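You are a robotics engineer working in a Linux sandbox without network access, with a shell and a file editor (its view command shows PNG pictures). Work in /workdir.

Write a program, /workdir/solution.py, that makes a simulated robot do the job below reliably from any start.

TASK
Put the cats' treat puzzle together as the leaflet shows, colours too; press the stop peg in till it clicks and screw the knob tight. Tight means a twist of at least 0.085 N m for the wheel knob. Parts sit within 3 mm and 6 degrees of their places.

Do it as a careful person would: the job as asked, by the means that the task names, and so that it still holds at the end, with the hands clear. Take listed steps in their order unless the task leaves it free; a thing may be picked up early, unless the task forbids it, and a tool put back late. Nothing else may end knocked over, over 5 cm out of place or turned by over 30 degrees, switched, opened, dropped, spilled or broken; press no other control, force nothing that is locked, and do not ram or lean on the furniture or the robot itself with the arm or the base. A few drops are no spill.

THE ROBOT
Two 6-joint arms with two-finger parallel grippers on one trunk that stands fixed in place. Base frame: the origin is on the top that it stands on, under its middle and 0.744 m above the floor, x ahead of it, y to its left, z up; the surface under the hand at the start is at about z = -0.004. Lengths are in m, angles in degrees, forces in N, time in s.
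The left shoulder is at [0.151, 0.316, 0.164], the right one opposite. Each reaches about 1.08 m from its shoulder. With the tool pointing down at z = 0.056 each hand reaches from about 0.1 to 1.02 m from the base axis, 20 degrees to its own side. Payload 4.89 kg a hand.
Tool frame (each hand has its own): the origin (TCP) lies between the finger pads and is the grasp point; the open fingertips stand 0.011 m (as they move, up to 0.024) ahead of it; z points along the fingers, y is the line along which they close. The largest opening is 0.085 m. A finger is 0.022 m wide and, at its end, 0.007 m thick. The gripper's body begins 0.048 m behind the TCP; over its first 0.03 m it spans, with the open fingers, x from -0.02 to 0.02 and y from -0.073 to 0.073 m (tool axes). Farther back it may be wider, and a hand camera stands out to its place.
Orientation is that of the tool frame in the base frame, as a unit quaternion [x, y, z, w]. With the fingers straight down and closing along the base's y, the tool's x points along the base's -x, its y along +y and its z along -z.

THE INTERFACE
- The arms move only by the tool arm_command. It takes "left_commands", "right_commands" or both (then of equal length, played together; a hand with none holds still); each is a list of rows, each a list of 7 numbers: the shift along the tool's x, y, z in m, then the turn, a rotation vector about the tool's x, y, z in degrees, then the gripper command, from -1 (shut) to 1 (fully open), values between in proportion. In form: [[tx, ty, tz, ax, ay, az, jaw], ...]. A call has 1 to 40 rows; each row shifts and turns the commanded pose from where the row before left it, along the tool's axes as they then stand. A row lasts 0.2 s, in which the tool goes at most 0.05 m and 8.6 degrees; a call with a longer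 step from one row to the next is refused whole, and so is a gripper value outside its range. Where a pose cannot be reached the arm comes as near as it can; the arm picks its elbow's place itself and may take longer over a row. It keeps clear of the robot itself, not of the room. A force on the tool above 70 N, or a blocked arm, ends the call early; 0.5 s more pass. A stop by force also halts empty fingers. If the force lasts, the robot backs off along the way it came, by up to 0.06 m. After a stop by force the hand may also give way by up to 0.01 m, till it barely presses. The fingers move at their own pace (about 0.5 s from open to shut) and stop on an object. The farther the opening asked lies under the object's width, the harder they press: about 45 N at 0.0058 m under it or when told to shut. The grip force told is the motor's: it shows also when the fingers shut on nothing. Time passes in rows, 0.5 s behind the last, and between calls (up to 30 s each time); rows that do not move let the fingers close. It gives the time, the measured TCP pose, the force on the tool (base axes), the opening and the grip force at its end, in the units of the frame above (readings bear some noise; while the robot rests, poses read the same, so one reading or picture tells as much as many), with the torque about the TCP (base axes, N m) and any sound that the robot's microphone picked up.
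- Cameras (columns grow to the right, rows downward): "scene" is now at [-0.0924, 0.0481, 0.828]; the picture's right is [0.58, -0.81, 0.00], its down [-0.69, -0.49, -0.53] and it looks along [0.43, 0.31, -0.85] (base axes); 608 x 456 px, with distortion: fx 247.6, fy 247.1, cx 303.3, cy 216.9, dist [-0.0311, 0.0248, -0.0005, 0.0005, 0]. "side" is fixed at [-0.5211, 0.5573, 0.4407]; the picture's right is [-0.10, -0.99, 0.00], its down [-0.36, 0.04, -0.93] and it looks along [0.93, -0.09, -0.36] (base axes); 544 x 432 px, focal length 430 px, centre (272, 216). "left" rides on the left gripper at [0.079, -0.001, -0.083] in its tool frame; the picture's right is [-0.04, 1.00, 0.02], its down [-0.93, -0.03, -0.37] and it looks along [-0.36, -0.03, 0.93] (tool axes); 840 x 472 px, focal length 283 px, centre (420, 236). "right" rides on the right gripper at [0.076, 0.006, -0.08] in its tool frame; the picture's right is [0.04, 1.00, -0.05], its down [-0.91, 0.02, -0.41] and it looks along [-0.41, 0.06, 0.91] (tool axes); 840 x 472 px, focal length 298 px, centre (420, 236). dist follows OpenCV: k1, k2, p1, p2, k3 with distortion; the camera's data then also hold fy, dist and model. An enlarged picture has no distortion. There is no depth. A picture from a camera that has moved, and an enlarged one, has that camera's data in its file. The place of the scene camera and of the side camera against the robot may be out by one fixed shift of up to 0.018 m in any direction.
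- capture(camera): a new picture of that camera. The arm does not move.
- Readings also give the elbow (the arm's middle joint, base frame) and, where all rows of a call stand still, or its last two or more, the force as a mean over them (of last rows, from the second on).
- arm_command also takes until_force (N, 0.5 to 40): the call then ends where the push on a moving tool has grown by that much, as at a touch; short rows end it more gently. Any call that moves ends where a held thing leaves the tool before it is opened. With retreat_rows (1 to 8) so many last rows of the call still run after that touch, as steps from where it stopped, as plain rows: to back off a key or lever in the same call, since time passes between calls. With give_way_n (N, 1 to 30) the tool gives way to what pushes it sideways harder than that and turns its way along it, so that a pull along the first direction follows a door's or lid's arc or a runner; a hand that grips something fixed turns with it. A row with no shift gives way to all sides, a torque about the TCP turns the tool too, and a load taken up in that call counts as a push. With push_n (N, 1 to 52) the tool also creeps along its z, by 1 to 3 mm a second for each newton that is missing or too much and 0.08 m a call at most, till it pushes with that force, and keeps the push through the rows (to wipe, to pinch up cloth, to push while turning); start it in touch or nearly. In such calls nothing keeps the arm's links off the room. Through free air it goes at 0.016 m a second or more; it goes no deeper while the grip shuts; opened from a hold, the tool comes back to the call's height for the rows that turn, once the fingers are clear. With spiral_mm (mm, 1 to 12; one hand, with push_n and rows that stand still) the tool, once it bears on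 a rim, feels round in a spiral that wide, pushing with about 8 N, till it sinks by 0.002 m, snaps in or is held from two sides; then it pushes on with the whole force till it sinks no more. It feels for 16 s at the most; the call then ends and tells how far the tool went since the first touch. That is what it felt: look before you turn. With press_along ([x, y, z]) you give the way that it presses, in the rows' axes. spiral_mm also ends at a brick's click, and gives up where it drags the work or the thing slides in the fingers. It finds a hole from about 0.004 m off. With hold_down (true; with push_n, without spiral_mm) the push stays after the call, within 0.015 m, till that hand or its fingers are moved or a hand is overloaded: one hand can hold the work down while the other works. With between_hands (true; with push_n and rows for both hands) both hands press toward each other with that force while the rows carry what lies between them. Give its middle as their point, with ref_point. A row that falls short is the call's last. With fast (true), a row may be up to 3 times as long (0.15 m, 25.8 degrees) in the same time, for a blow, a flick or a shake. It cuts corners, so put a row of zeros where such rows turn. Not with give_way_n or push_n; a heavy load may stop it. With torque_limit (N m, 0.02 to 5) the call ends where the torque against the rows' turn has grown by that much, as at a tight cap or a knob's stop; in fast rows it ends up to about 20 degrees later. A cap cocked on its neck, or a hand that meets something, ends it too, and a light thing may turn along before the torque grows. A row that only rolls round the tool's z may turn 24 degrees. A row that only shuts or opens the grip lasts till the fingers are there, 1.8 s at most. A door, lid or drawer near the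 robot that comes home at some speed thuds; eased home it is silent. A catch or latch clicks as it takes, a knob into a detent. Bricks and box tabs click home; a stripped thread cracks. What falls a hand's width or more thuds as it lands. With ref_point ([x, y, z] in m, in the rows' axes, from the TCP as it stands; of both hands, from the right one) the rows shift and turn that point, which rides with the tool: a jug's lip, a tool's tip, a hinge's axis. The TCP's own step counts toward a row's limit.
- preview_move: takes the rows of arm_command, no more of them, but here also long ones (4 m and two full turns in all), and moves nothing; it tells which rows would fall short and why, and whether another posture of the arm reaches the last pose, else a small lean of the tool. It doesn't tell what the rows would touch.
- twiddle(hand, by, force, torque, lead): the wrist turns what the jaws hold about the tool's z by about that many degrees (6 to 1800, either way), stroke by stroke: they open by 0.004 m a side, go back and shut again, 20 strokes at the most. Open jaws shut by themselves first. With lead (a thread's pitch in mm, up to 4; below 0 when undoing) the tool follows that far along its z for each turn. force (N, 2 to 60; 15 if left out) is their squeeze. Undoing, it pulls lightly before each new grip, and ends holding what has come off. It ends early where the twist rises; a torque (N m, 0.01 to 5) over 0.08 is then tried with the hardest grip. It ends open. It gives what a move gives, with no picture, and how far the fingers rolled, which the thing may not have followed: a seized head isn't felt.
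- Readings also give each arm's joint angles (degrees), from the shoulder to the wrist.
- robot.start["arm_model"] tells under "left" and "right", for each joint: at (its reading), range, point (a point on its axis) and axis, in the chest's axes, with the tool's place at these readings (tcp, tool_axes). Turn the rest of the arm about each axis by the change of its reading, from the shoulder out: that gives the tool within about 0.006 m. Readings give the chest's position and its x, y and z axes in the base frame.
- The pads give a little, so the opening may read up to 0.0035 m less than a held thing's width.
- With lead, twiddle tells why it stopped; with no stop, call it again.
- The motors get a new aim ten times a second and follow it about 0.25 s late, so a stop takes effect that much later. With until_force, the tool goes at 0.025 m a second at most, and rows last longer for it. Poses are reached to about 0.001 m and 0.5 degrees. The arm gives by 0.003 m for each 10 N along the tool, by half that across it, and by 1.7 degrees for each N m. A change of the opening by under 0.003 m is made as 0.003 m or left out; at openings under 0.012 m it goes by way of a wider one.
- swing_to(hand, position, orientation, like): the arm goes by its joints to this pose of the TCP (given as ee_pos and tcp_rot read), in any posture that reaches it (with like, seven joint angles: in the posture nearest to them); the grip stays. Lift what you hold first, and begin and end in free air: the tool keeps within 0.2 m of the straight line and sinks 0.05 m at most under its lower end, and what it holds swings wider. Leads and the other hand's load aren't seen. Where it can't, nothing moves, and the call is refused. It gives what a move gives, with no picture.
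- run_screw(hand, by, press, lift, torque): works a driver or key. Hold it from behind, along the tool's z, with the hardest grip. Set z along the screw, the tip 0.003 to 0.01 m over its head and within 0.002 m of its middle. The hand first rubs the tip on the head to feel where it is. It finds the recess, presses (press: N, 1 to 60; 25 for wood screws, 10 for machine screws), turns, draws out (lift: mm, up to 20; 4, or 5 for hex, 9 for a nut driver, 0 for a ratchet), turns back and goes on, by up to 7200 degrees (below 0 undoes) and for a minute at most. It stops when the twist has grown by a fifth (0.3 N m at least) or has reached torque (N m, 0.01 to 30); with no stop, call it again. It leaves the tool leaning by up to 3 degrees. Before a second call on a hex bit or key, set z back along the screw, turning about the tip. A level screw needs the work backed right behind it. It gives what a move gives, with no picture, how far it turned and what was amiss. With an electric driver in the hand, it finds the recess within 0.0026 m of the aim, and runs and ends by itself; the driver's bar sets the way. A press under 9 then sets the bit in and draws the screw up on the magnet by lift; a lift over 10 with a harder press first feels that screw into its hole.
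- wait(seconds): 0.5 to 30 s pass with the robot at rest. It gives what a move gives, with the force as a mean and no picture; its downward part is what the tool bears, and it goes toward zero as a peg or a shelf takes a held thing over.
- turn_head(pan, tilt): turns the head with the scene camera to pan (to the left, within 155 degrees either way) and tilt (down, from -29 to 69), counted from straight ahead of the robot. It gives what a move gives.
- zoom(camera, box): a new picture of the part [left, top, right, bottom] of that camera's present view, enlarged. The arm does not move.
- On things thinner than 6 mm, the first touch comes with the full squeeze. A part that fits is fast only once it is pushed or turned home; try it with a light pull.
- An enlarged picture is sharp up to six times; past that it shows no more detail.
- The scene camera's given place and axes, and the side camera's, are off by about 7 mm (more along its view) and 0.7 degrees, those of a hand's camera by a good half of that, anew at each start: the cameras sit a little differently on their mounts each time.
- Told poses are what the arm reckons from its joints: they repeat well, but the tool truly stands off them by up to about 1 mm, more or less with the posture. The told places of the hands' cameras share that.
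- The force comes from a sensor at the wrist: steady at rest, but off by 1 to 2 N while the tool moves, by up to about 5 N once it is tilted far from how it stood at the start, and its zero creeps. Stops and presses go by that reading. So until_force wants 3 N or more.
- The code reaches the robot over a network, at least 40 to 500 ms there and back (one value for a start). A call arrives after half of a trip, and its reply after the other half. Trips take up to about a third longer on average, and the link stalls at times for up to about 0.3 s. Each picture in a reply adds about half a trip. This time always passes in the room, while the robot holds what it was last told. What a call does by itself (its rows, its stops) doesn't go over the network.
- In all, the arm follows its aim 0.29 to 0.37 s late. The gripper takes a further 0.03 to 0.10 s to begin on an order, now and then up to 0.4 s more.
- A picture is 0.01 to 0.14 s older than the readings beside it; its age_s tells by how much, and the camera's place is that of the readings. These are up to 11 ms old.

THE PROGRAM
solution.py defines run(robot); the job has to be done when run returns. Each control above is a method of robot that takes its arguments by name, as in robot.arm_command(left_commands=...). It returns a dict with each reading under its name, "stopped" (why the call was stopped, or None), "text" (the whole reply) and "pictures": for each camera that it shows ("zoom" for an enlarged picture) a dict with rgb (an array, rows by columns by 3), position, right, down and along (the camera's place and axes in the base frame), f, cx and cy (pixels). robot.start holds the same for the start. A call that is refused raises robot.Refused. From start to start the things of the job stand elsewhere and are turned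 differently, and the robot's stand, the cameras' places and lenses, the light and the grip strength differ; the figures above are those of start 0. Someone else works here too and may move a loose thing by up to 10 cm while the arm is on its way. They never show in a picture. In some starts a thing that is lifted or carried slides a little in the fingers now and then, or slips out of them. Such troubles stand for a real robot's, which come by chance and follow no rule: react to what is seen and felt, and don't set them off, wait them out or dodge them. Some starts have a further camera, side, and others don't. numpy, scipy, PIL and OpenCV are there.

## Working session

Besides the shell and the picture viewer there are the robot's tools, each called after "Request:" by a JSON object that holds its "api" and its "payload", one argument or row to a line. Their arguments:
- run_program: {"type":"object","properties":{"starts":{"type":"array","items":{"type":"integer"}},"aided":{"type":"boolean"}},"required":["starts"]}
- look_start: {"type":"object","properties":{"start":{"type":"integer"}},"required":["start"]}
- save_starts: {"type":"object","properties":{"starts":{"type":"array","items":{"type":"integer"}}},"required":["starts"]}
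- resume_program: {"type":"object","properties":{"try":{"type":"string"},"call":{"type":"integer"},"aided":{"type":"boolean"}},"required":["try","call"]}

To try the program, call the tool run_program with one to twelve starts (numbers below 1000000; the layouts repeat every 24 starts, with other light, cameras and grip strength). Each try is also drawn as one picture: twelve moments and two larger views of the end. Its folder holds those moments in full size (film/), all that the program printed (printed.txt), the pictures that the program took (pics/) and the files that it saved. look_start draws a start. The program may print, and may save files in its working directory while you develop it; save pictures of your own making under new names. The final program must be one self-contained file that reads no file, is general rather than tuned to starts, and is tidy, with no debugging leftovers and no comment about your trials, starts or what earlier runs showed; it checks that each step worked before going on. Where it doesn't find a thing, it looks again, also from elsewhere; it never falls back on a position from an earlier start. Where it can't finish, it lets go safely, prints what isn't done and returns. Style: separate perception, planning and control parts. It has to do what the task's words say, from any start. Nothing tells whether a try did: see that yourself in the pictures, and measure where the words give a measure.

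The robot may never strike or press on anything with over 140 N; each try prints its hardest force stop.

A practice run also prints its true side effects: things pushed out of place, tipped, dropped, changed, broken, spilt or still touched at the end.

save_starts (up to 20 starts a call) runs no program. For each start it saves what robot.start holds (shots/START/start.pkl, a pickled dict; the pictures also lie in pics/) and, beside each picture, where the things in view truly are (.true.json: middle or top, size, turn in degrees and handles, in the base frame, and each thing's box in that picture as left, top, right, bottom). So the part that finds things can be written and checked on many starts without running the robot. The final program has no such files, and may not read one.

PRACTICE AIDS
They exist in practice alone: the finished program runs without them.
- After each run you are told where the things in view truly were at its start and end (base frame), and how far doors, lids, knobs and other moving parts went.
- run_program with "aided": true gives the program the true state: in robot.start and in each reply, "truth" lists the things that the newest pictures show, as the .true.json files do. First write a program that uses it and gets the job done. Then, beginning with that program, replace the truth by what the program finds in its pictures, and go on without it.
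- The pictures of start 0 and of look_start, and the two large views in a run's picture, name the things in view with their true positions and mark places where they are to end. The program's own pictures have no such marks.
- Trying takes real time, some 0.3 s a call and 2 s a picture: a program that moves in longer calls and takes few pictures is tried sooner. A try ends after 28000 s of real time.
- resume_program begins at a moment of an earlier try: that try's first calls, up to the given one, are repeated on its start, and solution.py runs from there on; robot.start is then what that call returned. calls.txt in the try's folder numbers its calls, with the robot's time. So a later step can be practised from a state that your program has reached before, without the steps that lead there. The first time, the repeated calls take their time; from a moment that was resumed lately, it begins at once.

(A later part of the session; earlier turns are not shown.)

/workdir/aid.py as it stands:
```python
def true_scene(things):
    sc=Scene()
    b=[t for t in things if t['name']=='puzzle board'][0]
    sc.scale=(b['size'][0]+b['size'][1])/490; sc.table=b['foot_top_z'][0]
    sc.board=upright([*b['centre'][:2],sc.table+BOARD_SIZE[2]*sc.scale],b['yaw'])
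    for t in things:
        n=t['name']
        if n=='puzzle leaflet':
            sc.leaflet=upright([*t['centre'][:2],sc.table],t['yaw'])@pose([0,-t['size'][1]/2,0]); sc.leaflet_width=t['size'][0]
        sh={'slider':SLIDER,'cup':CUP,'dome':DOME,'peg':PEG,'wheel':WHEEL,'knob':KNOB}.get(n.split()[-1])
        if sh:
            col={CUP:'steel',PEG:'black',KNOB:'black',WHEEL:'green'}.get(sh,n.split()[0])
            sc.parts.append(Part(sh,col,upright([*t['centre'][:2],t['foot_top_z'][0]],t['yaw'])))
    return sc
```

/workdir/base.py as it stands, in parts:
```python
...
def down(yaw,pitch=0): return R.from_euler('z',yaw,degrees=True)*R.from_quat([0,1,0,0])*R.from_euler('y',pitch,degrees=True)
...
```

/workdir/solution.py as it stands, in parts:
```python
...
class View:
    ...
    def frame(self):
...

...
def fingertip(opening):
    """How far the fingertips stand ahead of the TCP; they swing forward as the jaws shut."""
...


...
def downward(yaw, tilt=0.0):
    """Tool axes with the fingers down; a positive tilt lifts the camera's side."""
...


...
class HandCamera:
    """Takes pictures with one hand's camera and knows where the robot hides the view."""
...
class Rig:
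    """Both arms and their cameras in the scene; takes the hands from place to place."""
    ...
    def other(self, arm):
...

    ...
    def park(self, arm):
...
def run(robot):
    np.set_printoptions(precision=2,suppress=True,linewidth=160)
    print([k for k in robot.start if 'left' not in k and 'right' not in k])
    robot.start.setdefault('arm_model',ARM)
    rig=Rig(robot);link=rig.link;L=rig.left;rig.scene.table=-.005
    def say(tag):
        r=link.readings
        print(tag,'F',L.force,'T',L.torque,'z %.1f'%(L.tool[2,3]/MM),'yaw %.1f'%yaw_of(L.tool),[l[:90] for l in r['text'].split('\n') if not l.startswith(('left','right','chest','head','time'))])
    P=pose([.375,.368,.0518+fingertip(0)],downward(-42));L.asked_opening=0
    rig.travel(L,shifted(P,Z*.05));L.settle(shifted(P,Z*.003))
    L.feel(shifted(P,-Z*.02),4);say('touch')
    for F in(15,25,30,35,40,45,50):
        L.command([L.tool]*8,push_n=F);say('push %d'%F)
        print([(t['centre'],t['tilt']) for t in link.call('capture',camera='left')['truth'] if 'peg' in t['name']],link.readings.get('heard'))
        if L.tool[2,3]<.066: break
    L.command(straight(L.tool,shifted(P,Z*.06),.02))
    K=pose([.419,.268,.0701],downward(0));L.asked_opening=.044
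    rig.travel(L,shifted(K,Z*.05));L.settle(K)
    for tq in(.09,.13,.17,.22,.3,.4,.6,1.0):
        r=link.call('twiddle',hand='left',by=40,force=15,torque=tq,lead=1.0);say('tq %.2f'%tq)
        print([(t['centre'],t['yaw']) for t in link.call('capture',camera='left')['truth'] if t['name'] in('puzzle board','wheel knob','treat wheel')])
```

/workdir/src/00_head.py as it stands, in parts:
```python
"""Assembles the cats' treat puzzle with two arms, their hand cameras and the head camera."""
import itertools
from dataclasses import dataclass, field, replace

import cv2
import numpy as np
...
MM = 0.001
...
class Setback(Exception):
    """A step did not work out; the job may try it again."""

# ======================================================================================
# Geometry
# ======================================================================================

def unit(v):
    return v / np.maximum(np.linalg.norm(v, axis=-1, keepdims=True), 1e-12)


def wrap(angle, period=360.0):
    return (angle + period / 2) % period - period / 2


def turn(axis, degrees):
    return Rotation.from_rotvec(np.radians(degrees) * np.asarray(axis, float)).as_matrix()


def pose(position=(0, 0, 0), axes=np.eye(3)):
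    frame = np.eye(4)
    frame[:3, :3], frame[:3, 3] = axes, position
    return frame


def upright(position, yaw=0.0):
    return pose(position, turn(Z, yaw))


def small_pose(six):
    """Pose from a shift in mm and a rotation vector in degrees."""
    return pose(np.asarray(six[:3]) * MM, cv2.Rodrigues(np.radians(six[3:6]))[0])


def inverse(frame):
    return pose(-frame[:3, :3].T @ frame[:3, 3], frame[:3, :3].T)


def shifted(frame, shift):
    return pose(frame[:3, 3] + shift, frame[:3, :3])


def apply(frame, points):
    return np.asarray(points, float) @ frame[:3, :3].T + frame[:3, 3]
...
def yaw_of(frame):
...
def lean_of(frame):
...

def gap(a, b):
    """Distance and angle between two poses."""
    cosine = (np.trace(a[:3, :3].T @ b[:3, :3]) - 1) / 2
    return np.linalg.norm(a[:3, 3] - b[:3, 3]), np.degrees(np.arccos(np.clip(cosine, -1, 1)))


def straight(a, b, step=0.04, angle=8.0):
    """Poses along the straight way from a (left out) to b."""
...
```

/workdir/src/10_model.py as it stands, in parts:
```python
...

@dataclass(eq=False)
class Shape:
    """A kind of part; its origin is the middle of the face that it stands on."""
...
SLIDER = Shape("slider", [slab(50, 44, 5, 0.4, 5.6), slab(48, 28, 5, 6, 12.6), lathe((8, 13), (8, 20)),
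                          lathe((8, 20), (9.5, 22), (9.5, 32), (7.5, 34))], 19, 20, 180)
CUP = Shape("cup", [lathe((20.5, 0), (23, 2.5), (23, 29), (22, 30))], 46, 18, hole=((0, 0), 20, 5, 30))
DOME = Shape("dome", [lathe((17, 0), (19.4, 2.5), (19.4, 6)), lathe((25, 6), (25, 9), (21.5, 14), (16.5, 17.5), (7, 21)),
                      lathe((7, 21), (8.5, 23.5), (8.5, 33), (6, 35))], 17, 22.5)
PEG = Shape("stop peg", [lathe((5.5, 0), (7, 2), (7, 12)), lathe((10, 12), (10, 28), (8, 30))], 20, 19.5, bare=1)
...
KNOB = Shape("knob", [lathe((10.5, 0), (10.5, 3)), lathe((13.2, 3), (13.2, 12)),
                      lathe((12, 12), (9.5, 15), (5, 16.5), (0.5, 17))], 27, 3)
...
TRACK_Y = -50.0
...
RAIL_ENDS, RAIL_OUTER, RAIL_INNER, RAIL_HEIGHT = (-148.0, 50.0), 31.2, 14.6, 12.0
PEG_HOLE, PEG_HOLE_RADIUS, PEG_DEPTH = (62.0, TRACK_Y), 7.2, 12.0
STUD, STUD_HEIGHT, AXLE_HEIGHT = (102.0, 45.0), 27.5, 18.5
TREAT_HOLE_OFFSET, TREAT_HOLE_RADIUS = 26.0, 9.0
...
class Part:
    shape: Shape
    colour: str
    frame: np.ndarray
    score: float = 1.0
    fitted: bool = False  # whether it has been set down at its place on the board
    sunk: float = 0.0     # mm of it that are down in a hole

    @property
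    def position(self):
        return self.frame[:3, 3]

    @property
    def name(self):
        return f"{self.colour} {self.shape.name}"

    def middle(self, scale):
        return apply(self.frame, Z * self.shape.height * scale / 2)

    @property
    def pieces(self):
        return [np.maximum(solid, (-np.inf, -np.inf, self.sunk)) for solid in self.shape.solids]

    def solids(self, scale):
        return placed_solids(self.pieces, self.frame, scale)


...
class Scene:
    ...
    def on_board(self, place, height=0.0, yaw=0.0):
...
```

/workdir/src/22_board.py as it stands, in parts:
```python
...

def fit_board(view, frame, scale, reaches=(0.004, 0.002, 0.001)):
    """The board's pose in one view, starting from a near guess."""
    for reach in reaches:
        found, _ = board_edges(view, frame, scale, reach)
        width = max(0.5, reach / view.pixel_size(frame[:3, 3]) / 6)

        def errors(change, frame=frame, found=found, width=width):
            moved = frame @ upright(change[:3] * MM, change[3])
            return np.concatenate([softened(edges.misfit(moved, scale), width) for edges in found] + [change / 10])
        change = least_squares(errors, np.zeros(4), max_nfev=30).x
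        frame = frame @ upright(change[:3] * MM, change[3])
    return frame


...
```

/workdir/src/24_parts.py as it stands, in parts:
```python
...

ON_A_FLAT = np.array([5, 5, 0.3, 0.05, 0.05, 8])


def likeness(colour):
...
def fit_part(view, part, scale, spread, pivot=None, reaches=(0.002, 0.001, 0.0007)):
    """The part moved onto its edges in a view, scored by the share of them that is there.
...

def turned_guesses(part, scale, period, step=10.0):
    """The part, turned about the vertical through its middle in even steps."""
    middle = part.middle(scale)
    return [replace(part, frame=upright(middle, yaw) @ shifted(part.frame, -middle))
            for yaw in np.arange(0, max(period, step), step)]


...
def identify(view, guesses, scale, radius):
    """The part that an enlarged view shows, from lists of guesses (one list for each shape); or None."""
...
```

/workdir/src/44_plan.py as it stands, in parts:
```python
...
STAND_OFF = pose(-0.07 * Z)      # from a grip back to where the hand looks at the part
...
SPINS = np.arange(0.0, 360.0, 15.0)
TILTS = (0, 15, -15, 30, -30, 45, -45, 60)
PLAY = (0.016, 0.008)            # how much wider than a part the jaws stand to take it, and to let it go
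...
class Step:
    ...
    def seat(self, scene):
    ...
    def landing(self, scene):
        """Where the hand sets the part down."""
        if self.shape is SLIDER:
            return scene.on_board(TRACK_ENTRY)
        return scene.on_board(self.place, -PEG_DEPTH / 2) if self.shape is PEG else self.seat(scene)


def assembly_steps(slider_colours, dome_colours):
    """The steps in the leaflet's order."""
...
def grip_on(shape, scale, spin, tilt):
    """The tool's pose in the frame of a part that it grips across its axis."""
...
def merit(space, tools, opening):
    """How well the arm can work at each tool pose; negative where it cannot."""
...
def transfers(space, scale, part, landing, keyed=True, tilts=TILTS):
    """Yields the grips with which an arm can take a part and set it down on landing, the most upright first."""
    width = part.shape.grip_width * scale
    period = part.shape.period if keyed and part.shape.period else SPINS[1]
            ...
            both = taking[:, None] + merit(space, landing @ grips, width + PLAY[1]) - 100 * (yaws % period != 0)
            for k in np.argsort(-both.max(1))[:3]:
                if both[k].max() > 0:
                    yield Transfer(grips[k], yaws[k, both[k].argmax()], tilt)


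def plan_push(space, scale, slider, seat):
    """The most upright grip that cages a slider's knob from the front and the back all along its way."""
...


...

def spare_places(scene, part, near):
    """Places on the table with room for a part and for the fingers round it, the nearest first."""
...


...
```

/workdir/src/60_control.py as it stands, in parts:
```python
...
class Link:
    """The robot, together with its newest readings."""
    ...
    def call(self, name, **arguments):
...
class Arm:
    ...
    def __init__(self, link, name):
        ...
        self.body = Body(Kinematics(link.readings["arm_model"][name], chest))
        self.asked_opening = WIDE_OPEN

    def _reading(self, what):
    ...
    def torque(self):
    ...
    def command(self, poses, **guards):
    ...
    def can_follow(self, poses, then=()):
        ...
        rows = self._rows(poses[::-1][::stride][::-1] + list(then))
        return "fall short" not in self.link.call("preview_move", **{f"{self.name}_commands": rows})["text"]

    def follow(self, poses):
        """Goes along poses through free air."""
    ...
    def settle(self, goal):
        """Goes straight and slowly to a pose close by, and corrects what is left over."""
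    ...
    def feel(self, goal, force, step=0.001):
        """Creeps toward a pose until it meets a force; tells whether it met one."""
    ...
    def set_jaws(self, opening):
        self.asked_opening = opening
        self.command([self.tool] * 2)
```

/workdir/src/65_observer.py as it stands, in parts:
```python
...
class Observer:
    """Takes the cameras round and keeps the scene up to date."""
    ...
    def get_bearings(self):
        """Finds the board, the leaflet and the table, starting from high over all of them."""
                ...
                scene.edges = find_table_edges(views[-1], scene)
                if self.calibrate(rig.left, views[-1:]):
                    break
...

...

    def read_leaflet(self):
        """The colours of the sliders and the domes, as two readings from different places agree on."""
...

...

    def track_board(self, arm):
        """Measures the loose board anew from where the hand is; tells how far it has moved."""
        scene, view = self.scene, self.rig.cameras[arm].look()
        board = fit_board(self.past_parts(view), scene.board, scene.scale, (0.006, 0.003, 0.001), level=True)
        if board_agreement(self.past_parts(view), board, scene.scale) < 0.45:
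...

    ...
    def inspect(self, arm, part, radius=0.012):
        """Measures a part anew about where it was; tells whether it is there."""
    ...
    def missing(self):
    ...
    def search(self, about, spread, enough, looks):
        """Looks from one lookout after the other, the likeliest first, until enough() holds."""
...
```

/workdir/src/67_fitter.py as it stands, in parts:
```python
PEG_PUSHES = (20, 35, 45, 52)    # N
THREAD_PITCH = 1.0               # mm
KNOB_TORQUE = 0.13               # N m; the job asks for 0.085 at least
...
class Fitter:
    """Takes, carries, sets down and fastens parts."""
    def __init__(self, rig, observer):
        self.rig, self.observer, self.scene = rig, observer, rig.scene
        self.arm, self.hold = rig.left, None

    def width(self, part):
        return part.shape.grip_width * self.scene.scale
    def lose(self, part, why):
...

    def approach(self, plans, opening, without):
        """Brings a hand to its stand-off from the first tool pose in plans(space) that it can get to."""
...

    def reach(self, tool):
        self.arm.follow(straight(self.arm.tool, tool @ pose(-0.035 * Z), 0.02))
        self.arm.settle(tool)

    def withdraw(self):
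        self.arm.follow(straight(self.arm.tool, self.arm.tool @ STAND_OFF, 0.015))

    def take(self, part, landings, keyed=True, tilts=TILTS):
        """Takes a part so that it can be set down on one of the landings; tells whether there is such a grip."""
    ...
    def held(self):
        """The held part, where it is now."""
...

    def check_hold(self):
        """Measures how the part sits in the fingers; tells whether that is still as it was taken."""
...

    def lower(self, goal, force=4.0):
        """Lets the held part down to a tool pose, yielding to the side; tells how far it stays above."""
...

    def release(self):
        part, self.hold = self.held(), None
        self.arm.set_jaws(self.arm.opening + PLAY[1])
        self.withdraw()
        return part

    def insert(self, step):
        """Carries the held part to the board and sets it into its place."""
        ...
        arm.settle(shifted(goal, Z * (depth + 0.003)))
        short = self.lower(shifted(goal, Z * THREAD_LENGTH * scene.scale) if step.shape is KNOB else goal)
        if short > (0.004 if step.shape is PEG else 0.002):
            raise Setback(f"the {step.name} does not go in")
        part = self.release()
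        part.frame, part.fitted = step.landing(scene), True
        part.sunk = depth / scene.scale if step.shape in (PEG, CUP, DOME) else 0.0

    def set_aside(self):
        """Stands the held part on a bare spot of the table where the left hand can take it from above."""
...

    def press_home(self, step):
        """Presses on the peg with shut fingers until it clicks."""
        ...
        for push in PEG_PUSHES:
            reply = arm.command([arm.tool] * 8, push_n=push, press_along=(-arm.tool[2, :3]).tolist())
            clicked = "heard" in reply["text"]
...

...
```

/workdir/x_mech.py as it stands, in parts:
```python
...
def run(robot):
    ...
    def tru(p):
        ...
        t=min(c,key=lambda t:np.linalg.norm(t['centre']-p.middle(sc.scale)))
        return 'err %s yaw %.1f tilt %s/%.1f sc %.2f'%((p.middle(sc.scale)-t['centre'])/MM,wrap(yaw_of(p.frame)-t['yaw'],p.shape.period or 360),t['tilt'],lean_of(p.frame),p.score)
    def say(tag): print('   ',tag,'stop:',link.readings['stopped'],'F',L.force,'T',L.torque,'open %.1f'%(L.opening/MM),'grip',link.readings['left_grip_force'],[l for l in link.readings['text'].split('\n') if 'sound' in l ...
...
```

```bash
cd /workdir && python3 - <<'E'
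import re
def sub(f,a,b,n=1):
    t=open(f).read(); assert t.count(a)>=1,(f,a); open(f,'w').write(t.replace(a,b,n))
sub('src/00_head.py','import itertools\n','import itertools\nfrom collections import Counter\nfrom contextlib import suppress\n')
sub('src/00_head.py','with two arms, their hand cameras and the head camera','by sight and touch')
sub('src/00_head.py','def gap(a, b):','''def levelled(frame, position):
    """A pose stood upright by the least turn, at a new position."""
    return pose(position, turn(unit(np.cross(frame[:3, 2], Z)), lean_of(frame)) @ frame[:3, :3])


def gap(a, b):''')
sub('src/10_model.py','STUD, STUD_HEIGHT, AXLE_HEIGHT = (102.0, 45.0), 27.5, 18.5','STUD, STUD_HEIGHT, AXLE_HEIGHT, THREAD_LENGTH = (102.0, 45.0), 27.5, 18.5, 5.0')
sub('src/10_model.py','PEG_HOLE, PEG_HOLE_RADIUS, PEG_DEPTH = (62.0, TRACK_Y), 7.2, 12.0','PEG_HOLE, PEG_HOLE_RADIUS, PEG_DEPTH, CATCH_DEPTH = (62.0, TRACK_Y), 7.2, 12.0, 8.0')
sub('src/22_board.py','''def fit_board(view, frame, scale, reaches=(0.004, 0.002, 0.001)):
    """The board's pose in one view, starting from a near guess."""
''','''def fit_board(view, frame, scale, reaches=(0.004, 0.002, 0.001), height_known=False):
    """The board's pose in one view, starting from a near guess."""
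    spread = np.array([10, 10, 0.01 if height_known else 10, 10])
''')
sub('src/22_board.py','for edges in found] + [change / 10])','for edges in found]\n                                  + [change / spread])')
sub('src/65_observer.py','level=True','height_known=True',2)
sub('src/24_parts.py','ON_A_FLAT = np.array([5, 5, 0.3, 0.05, 0.05, 8])','''ON_A_FLAT = np.array([5, 5, 0.3, 0.05, 0.05, 8])
IN_A_FIRM_GRIP = np.array([0.5, 0.4, 0.5, 0.3, 0.5, 1])
IN_A_LOOSE_GRIP = np.array([3, 0.5, 3, 0.5, 6, 3])''')
sub('src/24_parts.py','def turned_guesses(','''def fit_in_hand(view, part, scale, tool):
    """A held part as a view shows it, and whether that is how it was thought to sit in the fingers."""
    pivot = tool @ pose(Z * 0.018)
    firm = fit_part(view, part, scale, IN_A_FIRM_GRIP, pivot)
    loose = fit_part(view, part, scale, IN_A_LOOSE_GRIP, pivot, (0.006, 0.004, 0.002, 0.001, 0.0007))
    return (firm, True) if firm.score > max(0.55, loose.score - 0.12) else (loose, False)


def turned_guesses(''')
sub('src/44_plan.py','''        return scene.on_board(self.place, -PEG_DEPTH / 2) if self.shape is PEG else self.seat(scene)
''','''        heights = {PEG: -CATCH_DEPTH, KNOB: AXLE_HEIGHT + THREAD_LENGTH}
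        return scene.on_board(self.place, heights.get(self.shape, self.height))
''')
t=open('src/44_plan.py').read()
a=t.index('def plan_push');b=t.index('def spare_places')
t=t[:a]+'''def cages(space, scale, slider, seat):
    """Yields grips that cage a slider's knob from the front and the back all along its way, the most upright first."""
    way = np.array([slider] + straight(slider, seat, 0.03))
    for tilt in TILTS:
        grips = [grip_on(SLIDER, scale, spin, tilt) for spin in (90, 270)]
        merits = [merit(space, way @ grip, SLIDER.grip_width * scale + PLAY[1]).min() for grip in grips]
        yield from best_of(grips, merits)


def presses(space, point):
    """Yields tool poses that put the shut fingertips on a point, the most upright first."""
    for tilt in (0, 8, -8, 16, -16, 25, -25):
        corner = np.array([-0.009 * np.sign(tilt), 0, fingertip(0.0)])
        tools = [pose(point, downward(spin, tilt)) @ pose(-corner) for spin in SPINS]
        yield from best_of(tools, merit(space, tools, 0.0))


'''+t[b:]
t=t.replace('''@dataclass
class Transfer:''','''def best_of(choices, merits, count=3):
    return [choices[k] for k in np.argsort(merits)[::-1][:count] if merits[k] > 0]


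@dataclass
class Transfer:''')
t=t.replace('''            for k in np.argsort(-both.max(1))[:3]:
                if both[k].max() > 0:
                    yield Transfer(grips[k], yaws[k, both[k].argmax()], tilt)
''','''            for k in best_of(range(len(SPINS)), both.max(1)):
                yield Transfer(grips[k], yaws[k, both[k].argmax()], tilt)
''')
open('src/44_plan.py','w').write(t)

t=open('src/67_fitter.py').read()
t=t.replace('''        short = self.lower(shifted(goal, Z * THREAD_LENGTH * scene.scale) if step.shape is KNOB else goal)
        if short > (0.004 if step.shape is PEG else 0.002):
            raise Setback(f"the {step.name} does not go in")
        part = self.release()
        part.frame, part.fitted = step.landing(scene), True
        part.sunk = depth / scene.scale if step.shape in (PEG, CUP, DOME) else 0.0
''','''        if self.lower(goal) > (0.003 if step.shape in (PEG, KNOB) else 0.002):
            raise Setback(f"the {step.name} does not go in")
        part, self.hold = self.held(), None
        part.frame, part.fitted = step.landing(scene), True
        part.sunk = depth / scene.scale if step.shape in (PEG, CUP, DOME) else 0.0
        if step.shape is KNOB:
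            self.turn_knob(part, 360)
        self.let_go()
''')
t=t.replace('''    def release(self):
        part, self.hold = self.held(), None
        self.arm.set_jaws(self.arm.opening + PLAY[1])
        self.withdraw()
        return part
''','''    def let_go(self):
        if self.arm.squeezing:
            self.arm.set_jaws(self.arm.opening + PLAY[1])
        self.withdraw()
''')
t=t.replace('''                    part = self.release()
                    part.frame = levelled(part.frame, place)
''','''                    part, self.hold = self.held(), None
                    part.frame = levelled(part.frame, place)
                    self.let_go()
''')
t=t.replace('''        self.arm, self.hold = rig.left, None
''','''        self.arm, self.hold = rig.left, None
        self.close_in = False    # whether the hand is down among the things
''')
t=t.replace('''    def reach(self, tool):
''','''    def reach(self, tool):
        self.close_in = True
''')
t=t.replace('''self.arm.tool @ STAND_OFF, 0.015))
''','''self.arm.tool @ STAND_OFF, 0.015))
        self.close_in = False
''')
a=t.index('    def press_home')
t=t[:a]+'''    def touch_top(self, step):
        """Sets the shut fingertips on a part at its place; gives the tool's pose for when that is home."""
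        scene, top = self.scene, Z * step.shape.height * self.scene.scale
        on_seat = self.approach(lambda space: ((tool, inverse(step.seat(scene)) @ tool)
                                               for tool in presses(space, apply(step.seat(scene), top))),
                                0.0, step.part)
        if on_seat is None:
            raise Setback(f"the {step.name} cannot be reached")
        arm = self.arm
        arm.set_jaws(0.0)
        self.observer.track_board(arm)
        home, self.close_in = step.seat(scene) @ on_seat, True
        arm.follow(straight(arm.tool, shifted(home, Z * 0.022), 0.015))
        arm.settle(shifted(home, Z * 0.012))
        if not arm.feel(shifted(home, -Z * 0.004), 3.0):
            self.lose(step.part, "is not at its place")
        return home

    def press_home(self, step):
        """Presses on the peg until it clicks."""
        home, clicked = self.touch_top(step), False
        arm = self.arm
        for push in PEG_PUSHES:
            reply = arm.command([arm.tool] * 8, push_n=push, press_along=(-arm.tool[2, :3]).tolist())
            clicked = "heard" in reply["text"]
            if clicked:
                break
        arm.follow(straight(arm.tool, shifted(home, Z * 0.008), 0.005))
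        arm.feel(shifted(home, -Z * 0.004), 3.0)
        proud = arm.tool[2, 3] - home[2, 3]
        self.withdraw()
        if proud > (0.003 if clicked else 0.0015):
            raise Setback("the stop peg does not click home")
        step.part.frame, step.part.sunk = step.seat(self.scene), PEG_DEPTH

    def turn_knob(self, knob, degrees):
        """Turns the knob stroke by stroke; tells whether the twist rose to the torque."""
        reply = self.arm.twiddle(degrees, KNOB_TORQUE, THREAD_PITCH)
        lowest = self.scene.on_board(STUD, AXLE_HEIGHT)[2, 3]
        sunk = np.sign(degrees) * abs(reply["fingers rolled"]) / 360 * THREAD_PITCH * MM
        knob.frame = shifted(knob.frame, -Z * min(sunk, knob.position[2] - lowest))
        return "rose to the torque" in (reply["stopped"] or "")

    def grip_knob(self, step):
        scene, knob = self.scene, step.part
        transfer = self.approach(lambda space: ((knob.frame @ plan.grip, plan) for plan in
                                                transfers(space, scene.scale, knob, step.seat(scene), tilts=(0,))),
                                 self.width(knob) + PLAY[1], knob)
        if transfer is None:
            raise Setback("the knob cannot be reached")
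        self.observer.track_board(self.arm)
        if not self.observer.inspect(self.arm, knob, 0.004):
            self.lose(knob, "is not on its stud")
        self.reach(knob.frame @ transfer.grip)

    def screw_tight(self, step):
        """Turns the knob down its thread until it is tight, and feels whether it is all the way down."""
        self.grip_knob(step)
        tight = any(self.turn_knob(step.part, 900) for _ in range(4))
        self.let_go()
        if not tight:
            raise Setback("the knob does not get tight")
        home = self.touch_top(step)
        proud = self.arm.tool[2, 3] - home[2, 3]
        self.withdraw()
        if proud > 0.003:
            step.part.frame = shifted(step.seat(self.scene), Z * proud)
            self.grip_knob(step)
            self.turn_knob(step.part, -540)
            raise Setback("the knob binds on its thread")
        step.part.frame = step.seat(self.scene)

    def get_clear(self):
        """Leaves the hand empty and in free air, whatever it was doing."""
        if self.hold:
            self.held()
            height = self.scene.board[2, 3] + 0.05 - self.hold.part.position[2]
            if height > 0:
                self.arm.follow(straight(self.arm.tool, shifted(self.arm.tool, Z * height), 0.01))
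            self.set_aside()
        elif self.close_in:
            self.let_go()


'''
open('src/67_fitter.py','w').write(t)
sub('src/60_control.py','''    @property
    def force(self):''','''    @property
    def squeezing(self):
        return self._reading("grip_force") > 3

    @property
    def force(self):''')
sub('src/60_control.py','''        self.command([self.tool] * 2)
''','''        self.command([self.tool] * 2)

    def twiddle(self, degrees, torque, pitch):
        reply = self.link.call("twiddle", hand=self.name, by=degrees, torque=torque,
                               lead=float(np.sign(degrees) * pitch))
        self.asked_opening = self.opening
        return reply
''')
open('src/80_job.py','w').write('''# ======================================================================================
# The job
# ======================================================================================

ATTEMPTS = 8


class Job:
    """Works through the leaflet's steps, checking each one."""

    def __init__(self, robot):
        self.rig = Rig(robot)
        self.observer = Observer(self.rig)
        self.fitter = Fitter(self.rig, self.observer)
        self.scene, self.steps = self.rig.scene, []

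    def prepare(self):
        self.observer.get_bearings()
        self.steps = assembly_steps(*self.observer.read_leaflet())
        self.observer.search(self.scene.board[:3, 3], 0.45, lambda: not self.observer.missing(), 10)

    def spare_parts(self, step):
        taken = [other.part for other in self.steps]
        return [part for part in self.scene.parts if part.name == step.name and part not in taken]

    def locate(self, step):
        """Gives the step a part, looking for one if none is known."""
        if step.part not in self.scene.parts:
            about, spread = (step.part.position, 0.12) if step.part else (self.scene.board[:3, 3], 0.45)
            self.observer.search(about, spread, lambda: self.spare_parts(step), 8)
            if not self.spare_parts(step):
                raise Setback(f"no {step.name} is to be seen")
            step.part = self.spare_parts(step)[0]

    def fetch(self, step):
        """Takes the step's part; if no grip suits both ends of its way, moves it to a handier spot first."""
        fitter, landing = self.fitter, step.landing(self.scene)
        tilts = (0,) if step.shape is KNOB else TILTS
        if fitter.take(step.part, [landing], tilts=tilts):
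            return
        spots = [pose(place) for place in spare_places(self.scene, step.part, landing[:3, 3])[:60:6]]
        if fitter.take(step.part, spots, keyed=False):
            fitter.set_aside()
            if fitter.take(step.part, [step.landing(self.scene)], tilts=tilts):
                return
        raise Setback(f"the {step.name} cannot be reached")

    def check_seat(self, step):
        """Looks whether the part sits at its place."""
        arm, part = self.fitter.arm, step.part
        self.observer.track_board(arm)
        if not self.observer.inspect(arm, part, 0.008):
            self.fitter.lose(part, "is not at its place")
        offset = inverse(step.seat(self.scene)) @ part.frame
        if np.linalg.norm(offset[:2, 3]) > 0.0022 or (part.shape.period and abs(yaw_of(offset)) > 4):
            part.fitted = part.shape in (SLIDER, PEG, KNOB)
            raise Setback(f"the {part.name} sits off its place")

    def carry_out(self, step):
        fitter = self.fitter
        self.locate(step)
        if not step.part.fitted:
            self.fetch(step)
            fitter.insert(step)
        fastenings = {SLIDER: fitter.slide_home, PEG: fitter.press_home, KNOB: fitter.screw_tight}
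        if step.shape in fastenings:
            fastenings[step.shape](step)
        self.check_seat(step)

    def complete(self, step):
        for _ in range(ATTEMPTS):
            try:
                self.fitter.get_clear()
                self.carry_out(step)
            except Setback as setback:
                print(f"{step.name}: {setback}")
            else:
                step.done = True
                return
        raise Setback(f"the {step.name} could not be fitted")

    def assemble(self):
        self.prepare()
        for step in self.steps:
            self.complete(step)

    def stand_down(self):
        with suppress(Setback):
            self.fitter.get_clear()
        for arm in (self.fitter.arm, self.rig.other(self.fitter.arm)):
            with suppress(Setback):
                self.rig.park(arm)


def run(robot):
    job = Job(robot)
    try:
        job.assemble()
    except Setback as setback:
        print(f"Stopped: {setback}.")
    finally:
        job.stand_down()
    undone = [step.name for step in job.steps if not step.done] if job.steps else ["the whole puzzle"]
    print(f"Not done: {', '.join(undone)}." if undone else "The puzzle is together.")
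''')
E
cat > x_log.py <<'E'
# ---- dev logging
import pickle as _pk, time as _time, traceback as _tb
np.set_printoptions(precision=2, suppress=True, linewidth=200)
_LOG = open('log.txt', 'w'); _S = {'n': 0, 'pic': 0, 'job': None, 'looks': [], 'truth': None, 'tr': []}
def _log(*a):
    j = _S['job']
    print('[%d|%.0fs|cpu%.0f]' % (_S['n'], j.rig.link.readings['time_s'] if j else 0, _time.process_time()), *a, file=_LOG, flush=True)
def _tru(p, T=None):
    sc = _S['job'].scene; T = T or _S['truth']
    if not T: return 'sc %.2f' % p.score
    c = [t for t in T if t['name'].endswith(p.shape.name.split()[-1]) and (p.colour in t['name'] or p.shape not in (SLIDER, DOME))]
    if not c: return 'not in truth sc %.2f' % p.score
    t = min(c, key=lambda t: np.linalg.norm(t['centre'] - p.middle(sc.scale)))
    return 'err %s yaw %.1f tilt %s/%.1f sc %.2f' % ((p.middle(sc.scale) - t['centre']) / MM, wrap(yaw_of(p.frame) - t['yaw'], p.shape.period) if p.shape.period else 0, t.get('tilt'), lean_of(p.frame), p.score)
_call = Link.call
def _c(self, name, **kw):
    _S['n'] += 1
    r = _call(self, name, **kw)
    if r.get('truth') is not None and name in ('capture', 'zoom'):
        _S['truth'] = r['truth']
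    extra = [l[:150] for l in r['text'].split('\n') if l.startswith(('heard', 'stopped', 'fingers'))]
    if name == 'preview_move' and 'fall short' in r['text']: extra = [r['text'][:200].replace('\n', ' ')]
    if extra or 'push_n' in kw:
        h = 'right' if 'right_commands' in kw or kw.get('hand') == 'right' else 'left'
        _log('     ', name, {k: v for k, v in kw.items() if 'comm' not in k and k != 'press_along'}, r.get(h + '_ee_pos'), 'F', r.get(h + '_force'), 'open', r.get(h + '_opening'), [e.replace('the force on the tool changed by as much as was asked', 'FORCE')[:110].split('; the comm')[0] for e in extra])
    return r
Link.call = _c
def _snap():
    j = _S['job']
    if not j: return None
    sc = j.scene
    return dict(table=sc.table, scale=sc.scale, board=sc.board, leaflet=sc.leaflet, leaflet_width=sc.leaflet_width, edges=sc.edges,
                parts=[(p.shape.name, p.colour, p.frame.copy(), p.score, p.fitted, p.sunk) for p in sc.parts])
_look = HandCamera.look
def _l(self, at=None):
    v = _look(self, at)
    rd = self.arm.link.readings
    _S['looks'].append(dict(n=_S['n'], by=[f.name for f in _tb.extract_stack()[-7:-1] if not f.name.startswith('_')], told=v.told, mount=self.mount.copy(), focal=v.focal, centre=v.centre, size=v.size,
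        clear=np.packbits(v.clear), scene=_snap(), tool=self.arm.tool, opening=self.arm.opening, truth=rd.get('truth'), arm=self.arm.name))
    return v
HandCamera.look = _l
def _wrap(cls, name, after=None):
    f = getattr(cls, name)
    def _g(self, *a, **k):
        d = ' '.join(x.name for x in a if isinstance(x, (Part, Step, Arm)))
        if after is None: _log('>', name, d)
        r = f(self, *a, **k)
        if after: _log('  ', name, d, after(self, r, *a))
        return r
    setattr(cls, name, _g)
for _n in 'take insert set_aside slide_home press_home screw_tight touch_top'.split(): _wrap(Fitter, _n)
for _n in 'get_bearings search'.split(): _wrap(Observer, _n)
_wrap(Job, 'complete')
def _bt(self):
    b = [t for t in _S['truth'] or [] if t['name'] == 'puzzle board']
    return 'err %s %.1f' % ((self.scene.board[:2, 3] - b[0]['centre'][:2]) / MM, wrap(yaw_of(self.scene.board) - b[0]['yaw'])) + ' z %.1f' % ((self.scene.table - b[0]['foot_top_z'][0]) / MM) if b else ''
_wrap(Observer, 'calibrate', lambda s, r, *a: '%s scale %.4f %s' % (r, s.scene.scale / MM, _bt(s)))
_wrap(Observer, 'read_leaflet', lambda s, r: r)
_wrap(Observer, 'track_board', lambda s, r, *a: 'moved %.1f %s' % (r / MM, _bt(s)))
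_wrap(Observer, 'inspect', lambda s, r, arm, p, *a: '%s %s' % (r, _tru(identify.last)))
_wrap(Observer, 'scan', lambda s, r, arm: '%s missing %s' % (arm.tool[:3, 3], [c + ' ' + k.name for k, c in s.missing()]))
_wrap(Fitter, 'check_hold', lambda s, r: '%s %s open %.1f' % (r, _tru(s.hold.part), (s.arm.opening - s.width(s.hold.part)) / MM))
_wrap(Fitter, 'lower', lambda s, r, *a: 'short %.1f' % (r / MM))
_wrap(Fitter, 'approach', lambda s, r, *a: 'None' if r is None else '%s tilt %.0f' % (s.arm.name, 180 - lean_of(s.arm.tool)))
_wrap(Job, 'check_seat', lambda s, r, st: 'off %s %.1f' % ((inverse(st.seat(s.scene)) @ st.part.frame)[:3, 3] / MM, yaw_of(inverse(st.seat(s.scene)) @ st.part.frame)))
_fih = fit_in_hand
def fit_in_hand(view, part, scale, tool):
    r = _fih(view, part, scale, tool); _log('      in hand: expected', _tru(part), '| fit', _tru(r[0]), r[1]); return r
_si = Setback.__init__
def _sb(self, *a): _si(self, *a); _log('!! SETBACK', *a)
Setback.__init__ = _sb
_ji = Job.__init__
def _j(self, robot): _ji(self, robot); _S['job'] = self
Job.__init__ = _j
_run = run
def run(robot):
    try: _run(robot)
    except Exception: _log(_tb.format_exc()); print(_tb.format_exc()[-600:])
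    _pk.dump(_S['looks'], open('looks.pkl', 'wb')); _log('end'); _LOG.close()
E
python3 build.py x_log.py && python3 -m pyflakes solution.py 2>&1 | head; head -30 runs/011_start1/calls.txt | cut -c1-160; ls runs/011_start1/pics | head
```

```text
python3.13: No module named pyflakes
1 0.1 s capture
2 0.3 s capture
3 0.4 s preview_move
4 2.0 s arm_command
5 2.1 s preview_move
6 4.7 s arm_command
7 4.8 s preview_move
8 6.0 s arm_command
9 6.1 s preview_move
10 9.8 s arm_command
11 9.9 s capture
12 10.1 s preview_move
13 14.1 s arm_command
14 14.2 s capture
15 14.4 s preview_move
16 18.4 s arm_command
17 18.5 s capture
18 18.7 s preview_move
19 21.1 s arm_command
20 21.2 s capture
21 21.3 s preview_move
22 24.7 s arm_command
23 24.8 s capture
24 25.0 s preview_move
25 28.3 s arm_command
26 28.4 s capture
27 28.6 s preview_move
28 32.0 s arm_command
29 32.1 s capture
30 32.3 s preview_move
000_left.json
000_left.png
000_right.json
000_right.png
000_scene.json
000_scene.png
000_side.json
000_side.png
001_left.json
001_left.png
```

```bash
cd /workdir && cat > lint.py <<'E'
import ast,builtins,sys,dis,re,collections
src=open('solution.py').read();code=compile(src,'s','exec');tree=ast.parse(src)
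defined={i.argval for i in dis.get_instructions(code) if i.opname in('STORE_NAME','STORE_GLOBAL')}|set(dir(builtins))
def walk(c):
    for i in dis.get_instructions(c):
        if i.opname=='LOAD_GLOBAL' and i.argval not in defined: print('undefined',i.argval,c.co_name)
    for k in c.co_consts:
        if hasattr(k,'co_code'): walk(k)
walk(code)
main=src.split('# ---- dev')[0]
words=collections.Counter(re.findall(r'\w+',main))
names=[n.name for n in ast.walk(ast.parse(main)) if isinstance(n,(ast.FunctionDef,ast.ClassDef))]+[n for n in defined-set(dir(builtins)) if n in words]
print('unused:',sorted({n for n in names if words[n]==1 and not n.startswith('__')}))
print('long:',[k+1 for k,l in enumerate(main.split('\n')) if len(l)>120])
E
python3 lint.py
```

```text
unused: ['run']
long: [138, 629, 1632]
```

Request:
{"api": "run_program", "payload": {
  "starts": [0,1,2],
  "aided": true
}}

```text
start 0: the program ran to its end; ended at 471 s after 311 calls; force stops 0; side effects: none; picture: runs/014_start0/film.png
truly, at the start (base frame, m): puzzle board middle [0.391, 0.407, 0.024], turned -124.0 degrees; blue slider middle [0.18, 0.08, 0.014], turned -177.0 degrees; treat cup middle [0.265, 0.048, 0.011], turned -135.0 degrees; blue dome middle [0.41, 0.684, 0.014], turned -142.0 degrees; yellow slider middle [0.087, 0.276, 0.014], turned -127.0 degrees; treat cup middle [0.668, 0.463, 0.011], turned -104.0 degrees; yellow dome middle [0.698, 0.601, 0.014], turned -134.0 degrees; red slider middle [0.208, 0.256, 0.014], turned -126.0 degrees; treat cup middle [0.452, 0.752, 0.011], turned -126.0 degrees; red dome middle [0.69, 0.766, 0.014], turned -118.0 degrees; treat wheel middle [0.306, 0.181, 0.005], turned -123.0 degrees; stop peg middle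 [0.516, 0.569, 0.011], turned -106.0 degrees; wheel knob middle [0.044, 0.181, 0.005], turned 173.0 degrees; puzzle leaflet middle [0.56, 0.138, 0.123], turned -141.0 degrees
truly, at the end (base frame, m): puzzle board middle [0.391, 0.407, 0.024], turned -124.0 degrees; blue slider middle [0.402, 0.518, 0.041], turned -122.0 degrees; treat cup middle [0.265, 0.048, 0.011], turned -135.0 degrees; blue dome middle [0.41, 0.684, 0.014], turned -142.0 degrees; yellow slider middle [0.373, 0.474, 0.041], turned -122.0 degrees; treat cup middle [0.668, 0.463, 0.011], turned -104.0 degrees; yellow dome middle [0.698, 0.601, 0.014], turned -134.0 degrees; red slider middle [0.208, 0.256, 0.014], turned -126.0 degrees; treat cup middle [0.452, 0.752, 0.011], turned -126.0 degrees; red dome middle [0.69, 0.766, 0.014], turned -118.0 degrees; treat wheel middle [0.306, 0.181, 0.005], turned -123.0 degrees; stop peg middle [0.516, 0.569, 0.011], turned -106.0 degrees; wheel knob middle [0.044, 0.181, 0.005], turned 173.0 degrees; puzzle leaflet middle [0.56, 0.138, 0.123], turned -141.0 degrees
yellow slider: the yellow slider is not at its place
yellow slider: no yellow slider is to be seen
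yellow slider: no yellow slider is to be seen
yellow slider: no yellow slider is to be seen
yellow slider: no yellow slider is to be seen
yellow slider: no yellow slider is to be seen
yellow slider: no yellow slider is to be seen
yellow slider: no yellow slider is to be seen
Stopped: the yellow slider could not be fitted.
Not done: yellow slider, red slider, black stop peg, steel cup, steel cup, steel cup, red dome, blue dome, yellow dome, green wheel, black knob.

start 1: the program ran to its end; ended at 480 s after 265 calls; force stops 0; side effects: none; picture: runs/014_start1/film.png
truly, at the start (base frame, m): puzzle board middle [0.458, 0.379, 0.023], turned -132.0 degrees; yellow slider middle [0.589, 0.58, 0.013], turned 30.0 degrees; treat cup middle [0.682, 0.596, 0.011], turned -87.0 degrees; yellow dome middle [0.696, 0.691, 0.013], turned -131.0 degrees; blue slider middle [0.482, 0.618, 0.013], turned -58.0 degrees; treat cup middle [0.111, 0.202, 0.011], turned -177.0 degrees; blue dome middle [0.213, 0.225, 0.013], turned -150.0 degrees; red slider middle [0.094, 0.287, 0.013], turned -169.0 degrees; treat cup middle [0.542, 0.714, 0.011], turned -94.0 degrees; red dome middle [0.722, 0.502, 0.013], turned -108.0 degrees; treat wheel middle [0.295, 0.158, 0.004], turned -149.0 degrees; stop peg middle [0.184, 0.136, 0.011], turned -119.0 degrees; wheel knob middle [0.114, 0.062, 0.004], turned -132.0 degrees; puzzle leaflet middle [0.702, 0.188, 0.127], turned -126.0 degrees
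truly, at the end (base frame, m): puzzle board middle [0.458, 0.379, 0.023], turned -132.0 degrees; yellow slider middle [0.485, 0.488, 0.04], turned 51.0 degrees; treat cup middle [0.682, 0.596, 0.011], turned -87.0 degrees; yellow dome middle [0.696, 0.691, 0.013], turned -131.0 degrees; blue slider middle [0.482, 0.618, 0.013], turned -58.0 degrees; treat cup middle [0.111, 0.202, 0.011], turned -177.0 degrees; blue dome middle [0.213, 0.225, 0.013], turned -150.0 degrees; red slider middle [0.094, 0.287, 0.013], turned -169.0 degrees; treat cup middle [0.542, 0.714, 0.011], turned -94.0 degrees; red dome middle [0.722, 0.502, 0.013], turned -108.0 degrees; treat wheel middle [0.295, 0.158, 0.004], turned -149.0 degrees; stop peg middle [0.184, 0.136, 0.011], turned -119.0 degrees; wheel knob middle [0.114, 0.062, 0.004], turned -132.0 degrees
yellow slider: the yellow slider sits off its place
yellow slider: the yellow slider is not in the track
yellow slider: no yellow slider is to be seen
yellow slider: no yellow slider is to be seen
yellow slider: no yellow slider is to be seen
yellow slider: no yellow slider is to be seen
yellow slider: no yellow slider is to be seen
yellow slider: no yellow slider is to be seen
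Stopped: the yellow slider could not be fitted.
Not done: yellow slider, blue slider, red slider, black stop peg, steel cup, steel cup, steel cup, red dome, yellow dome, blue dome, green wheel, black knob.

start 2: the program ran to its end; ended at 596 s after 282 calls; force stops 0; side effects: none; picture: runs/014_start2/film.png
truly, at the start (base frame, m): puzzle board middle [0.42, 0.414, 0.022], turned -129.0 degrees; blue slider middle [0.212, 0.456, 0.011], turned -179.0 degrees; treat cup middle [0.644, 0.579, 0.009], turned -177.0 degrees; blue dome middle [0.626, 0.515, 0.012], turned -111.0 degrees; yellow slider middle [0.045, 0.182, 0.011], turned 172.0 degrees; treat cup middle [0.457, 0.713, 0.009], turned -108.0 degrees; yellow dome middle [0.383, 0.645, 0.012], turned -118.0 degrees; red slider middle [0.161, 0.351, 0.011], turned -158.0 degrees; treat cup middle [0.536, 0.634, 0.009], turned -132.0 degrees; red dome middle [0.722, 0.641, 0.012], turned -113.0 degrees; treat wheel middle [0.287, 0.166, 0.003], turned -81.0 degrees; stop peg middle [0.204, 0.067, 0.009], turned -147.0 degrees; wheel knob middle [0.02, 0.109, 0.003], turned -159.0 degrees; puzzle leaflet middle [0.72, 0.299, 0.118], turned -123.0 degrees
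truly, at the end (base frame, m): puzzle board middle [0.42, 0.414, 0.022], turned -129.0 degrees; blue slider middle [0.443, 0.525, 0.039], turned -132.0 degrees; treat cup middle [0.644, 0.579, 0.009], turned -177.0 degrees; blue dome middle [0.626, 0.515, 0.012], turned -111.0 degrees; yellow slider middle [0.045, 0.182, 0.011], turned 172.0 degrees; treat cup middle [0.457, 0.713, 0.009], turned -108.0 degrees; yellow dome middle [0.383, 0.645, 0.012], turned -118.0 degrees; red slider middle [0.161, 0.351, 0.011], turned -158.0 degrees; treat cup middle [0.536, 0.634, 0.009], turned -132.0 degrees; red dome middle [0.722, 0.641, 0.012], turned -113.0 degrees; treat wheel middle [0.287, 0.166, 0.003], turned -81.0 degrees; stop peg middle [0.204, 0.067, 0.009], turned -147.0 degrees; wheel knob middle [0.02, 0.109, 0.003], turned -159.0 degrees
blue slider: the blue slider is not at its place
blue slider: no blue slider is to be seen
blue slider: no blue slider is to be seen
blue slider: no blue slider is to be seen
blue slider: no blue slider is to be seen
blue slider: no blue slider is to be seen
blue slider: no blue slider is to be seen
blue slider: no blue slider is to be seen
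Stopped: the blue slider could not be fitted.
Not done: blue slider, yellow slider, red slider, black stop peg, steel cup, steel cup, steel cup, red dome, blue dome, yellow dome, green wheel, black knob.
```

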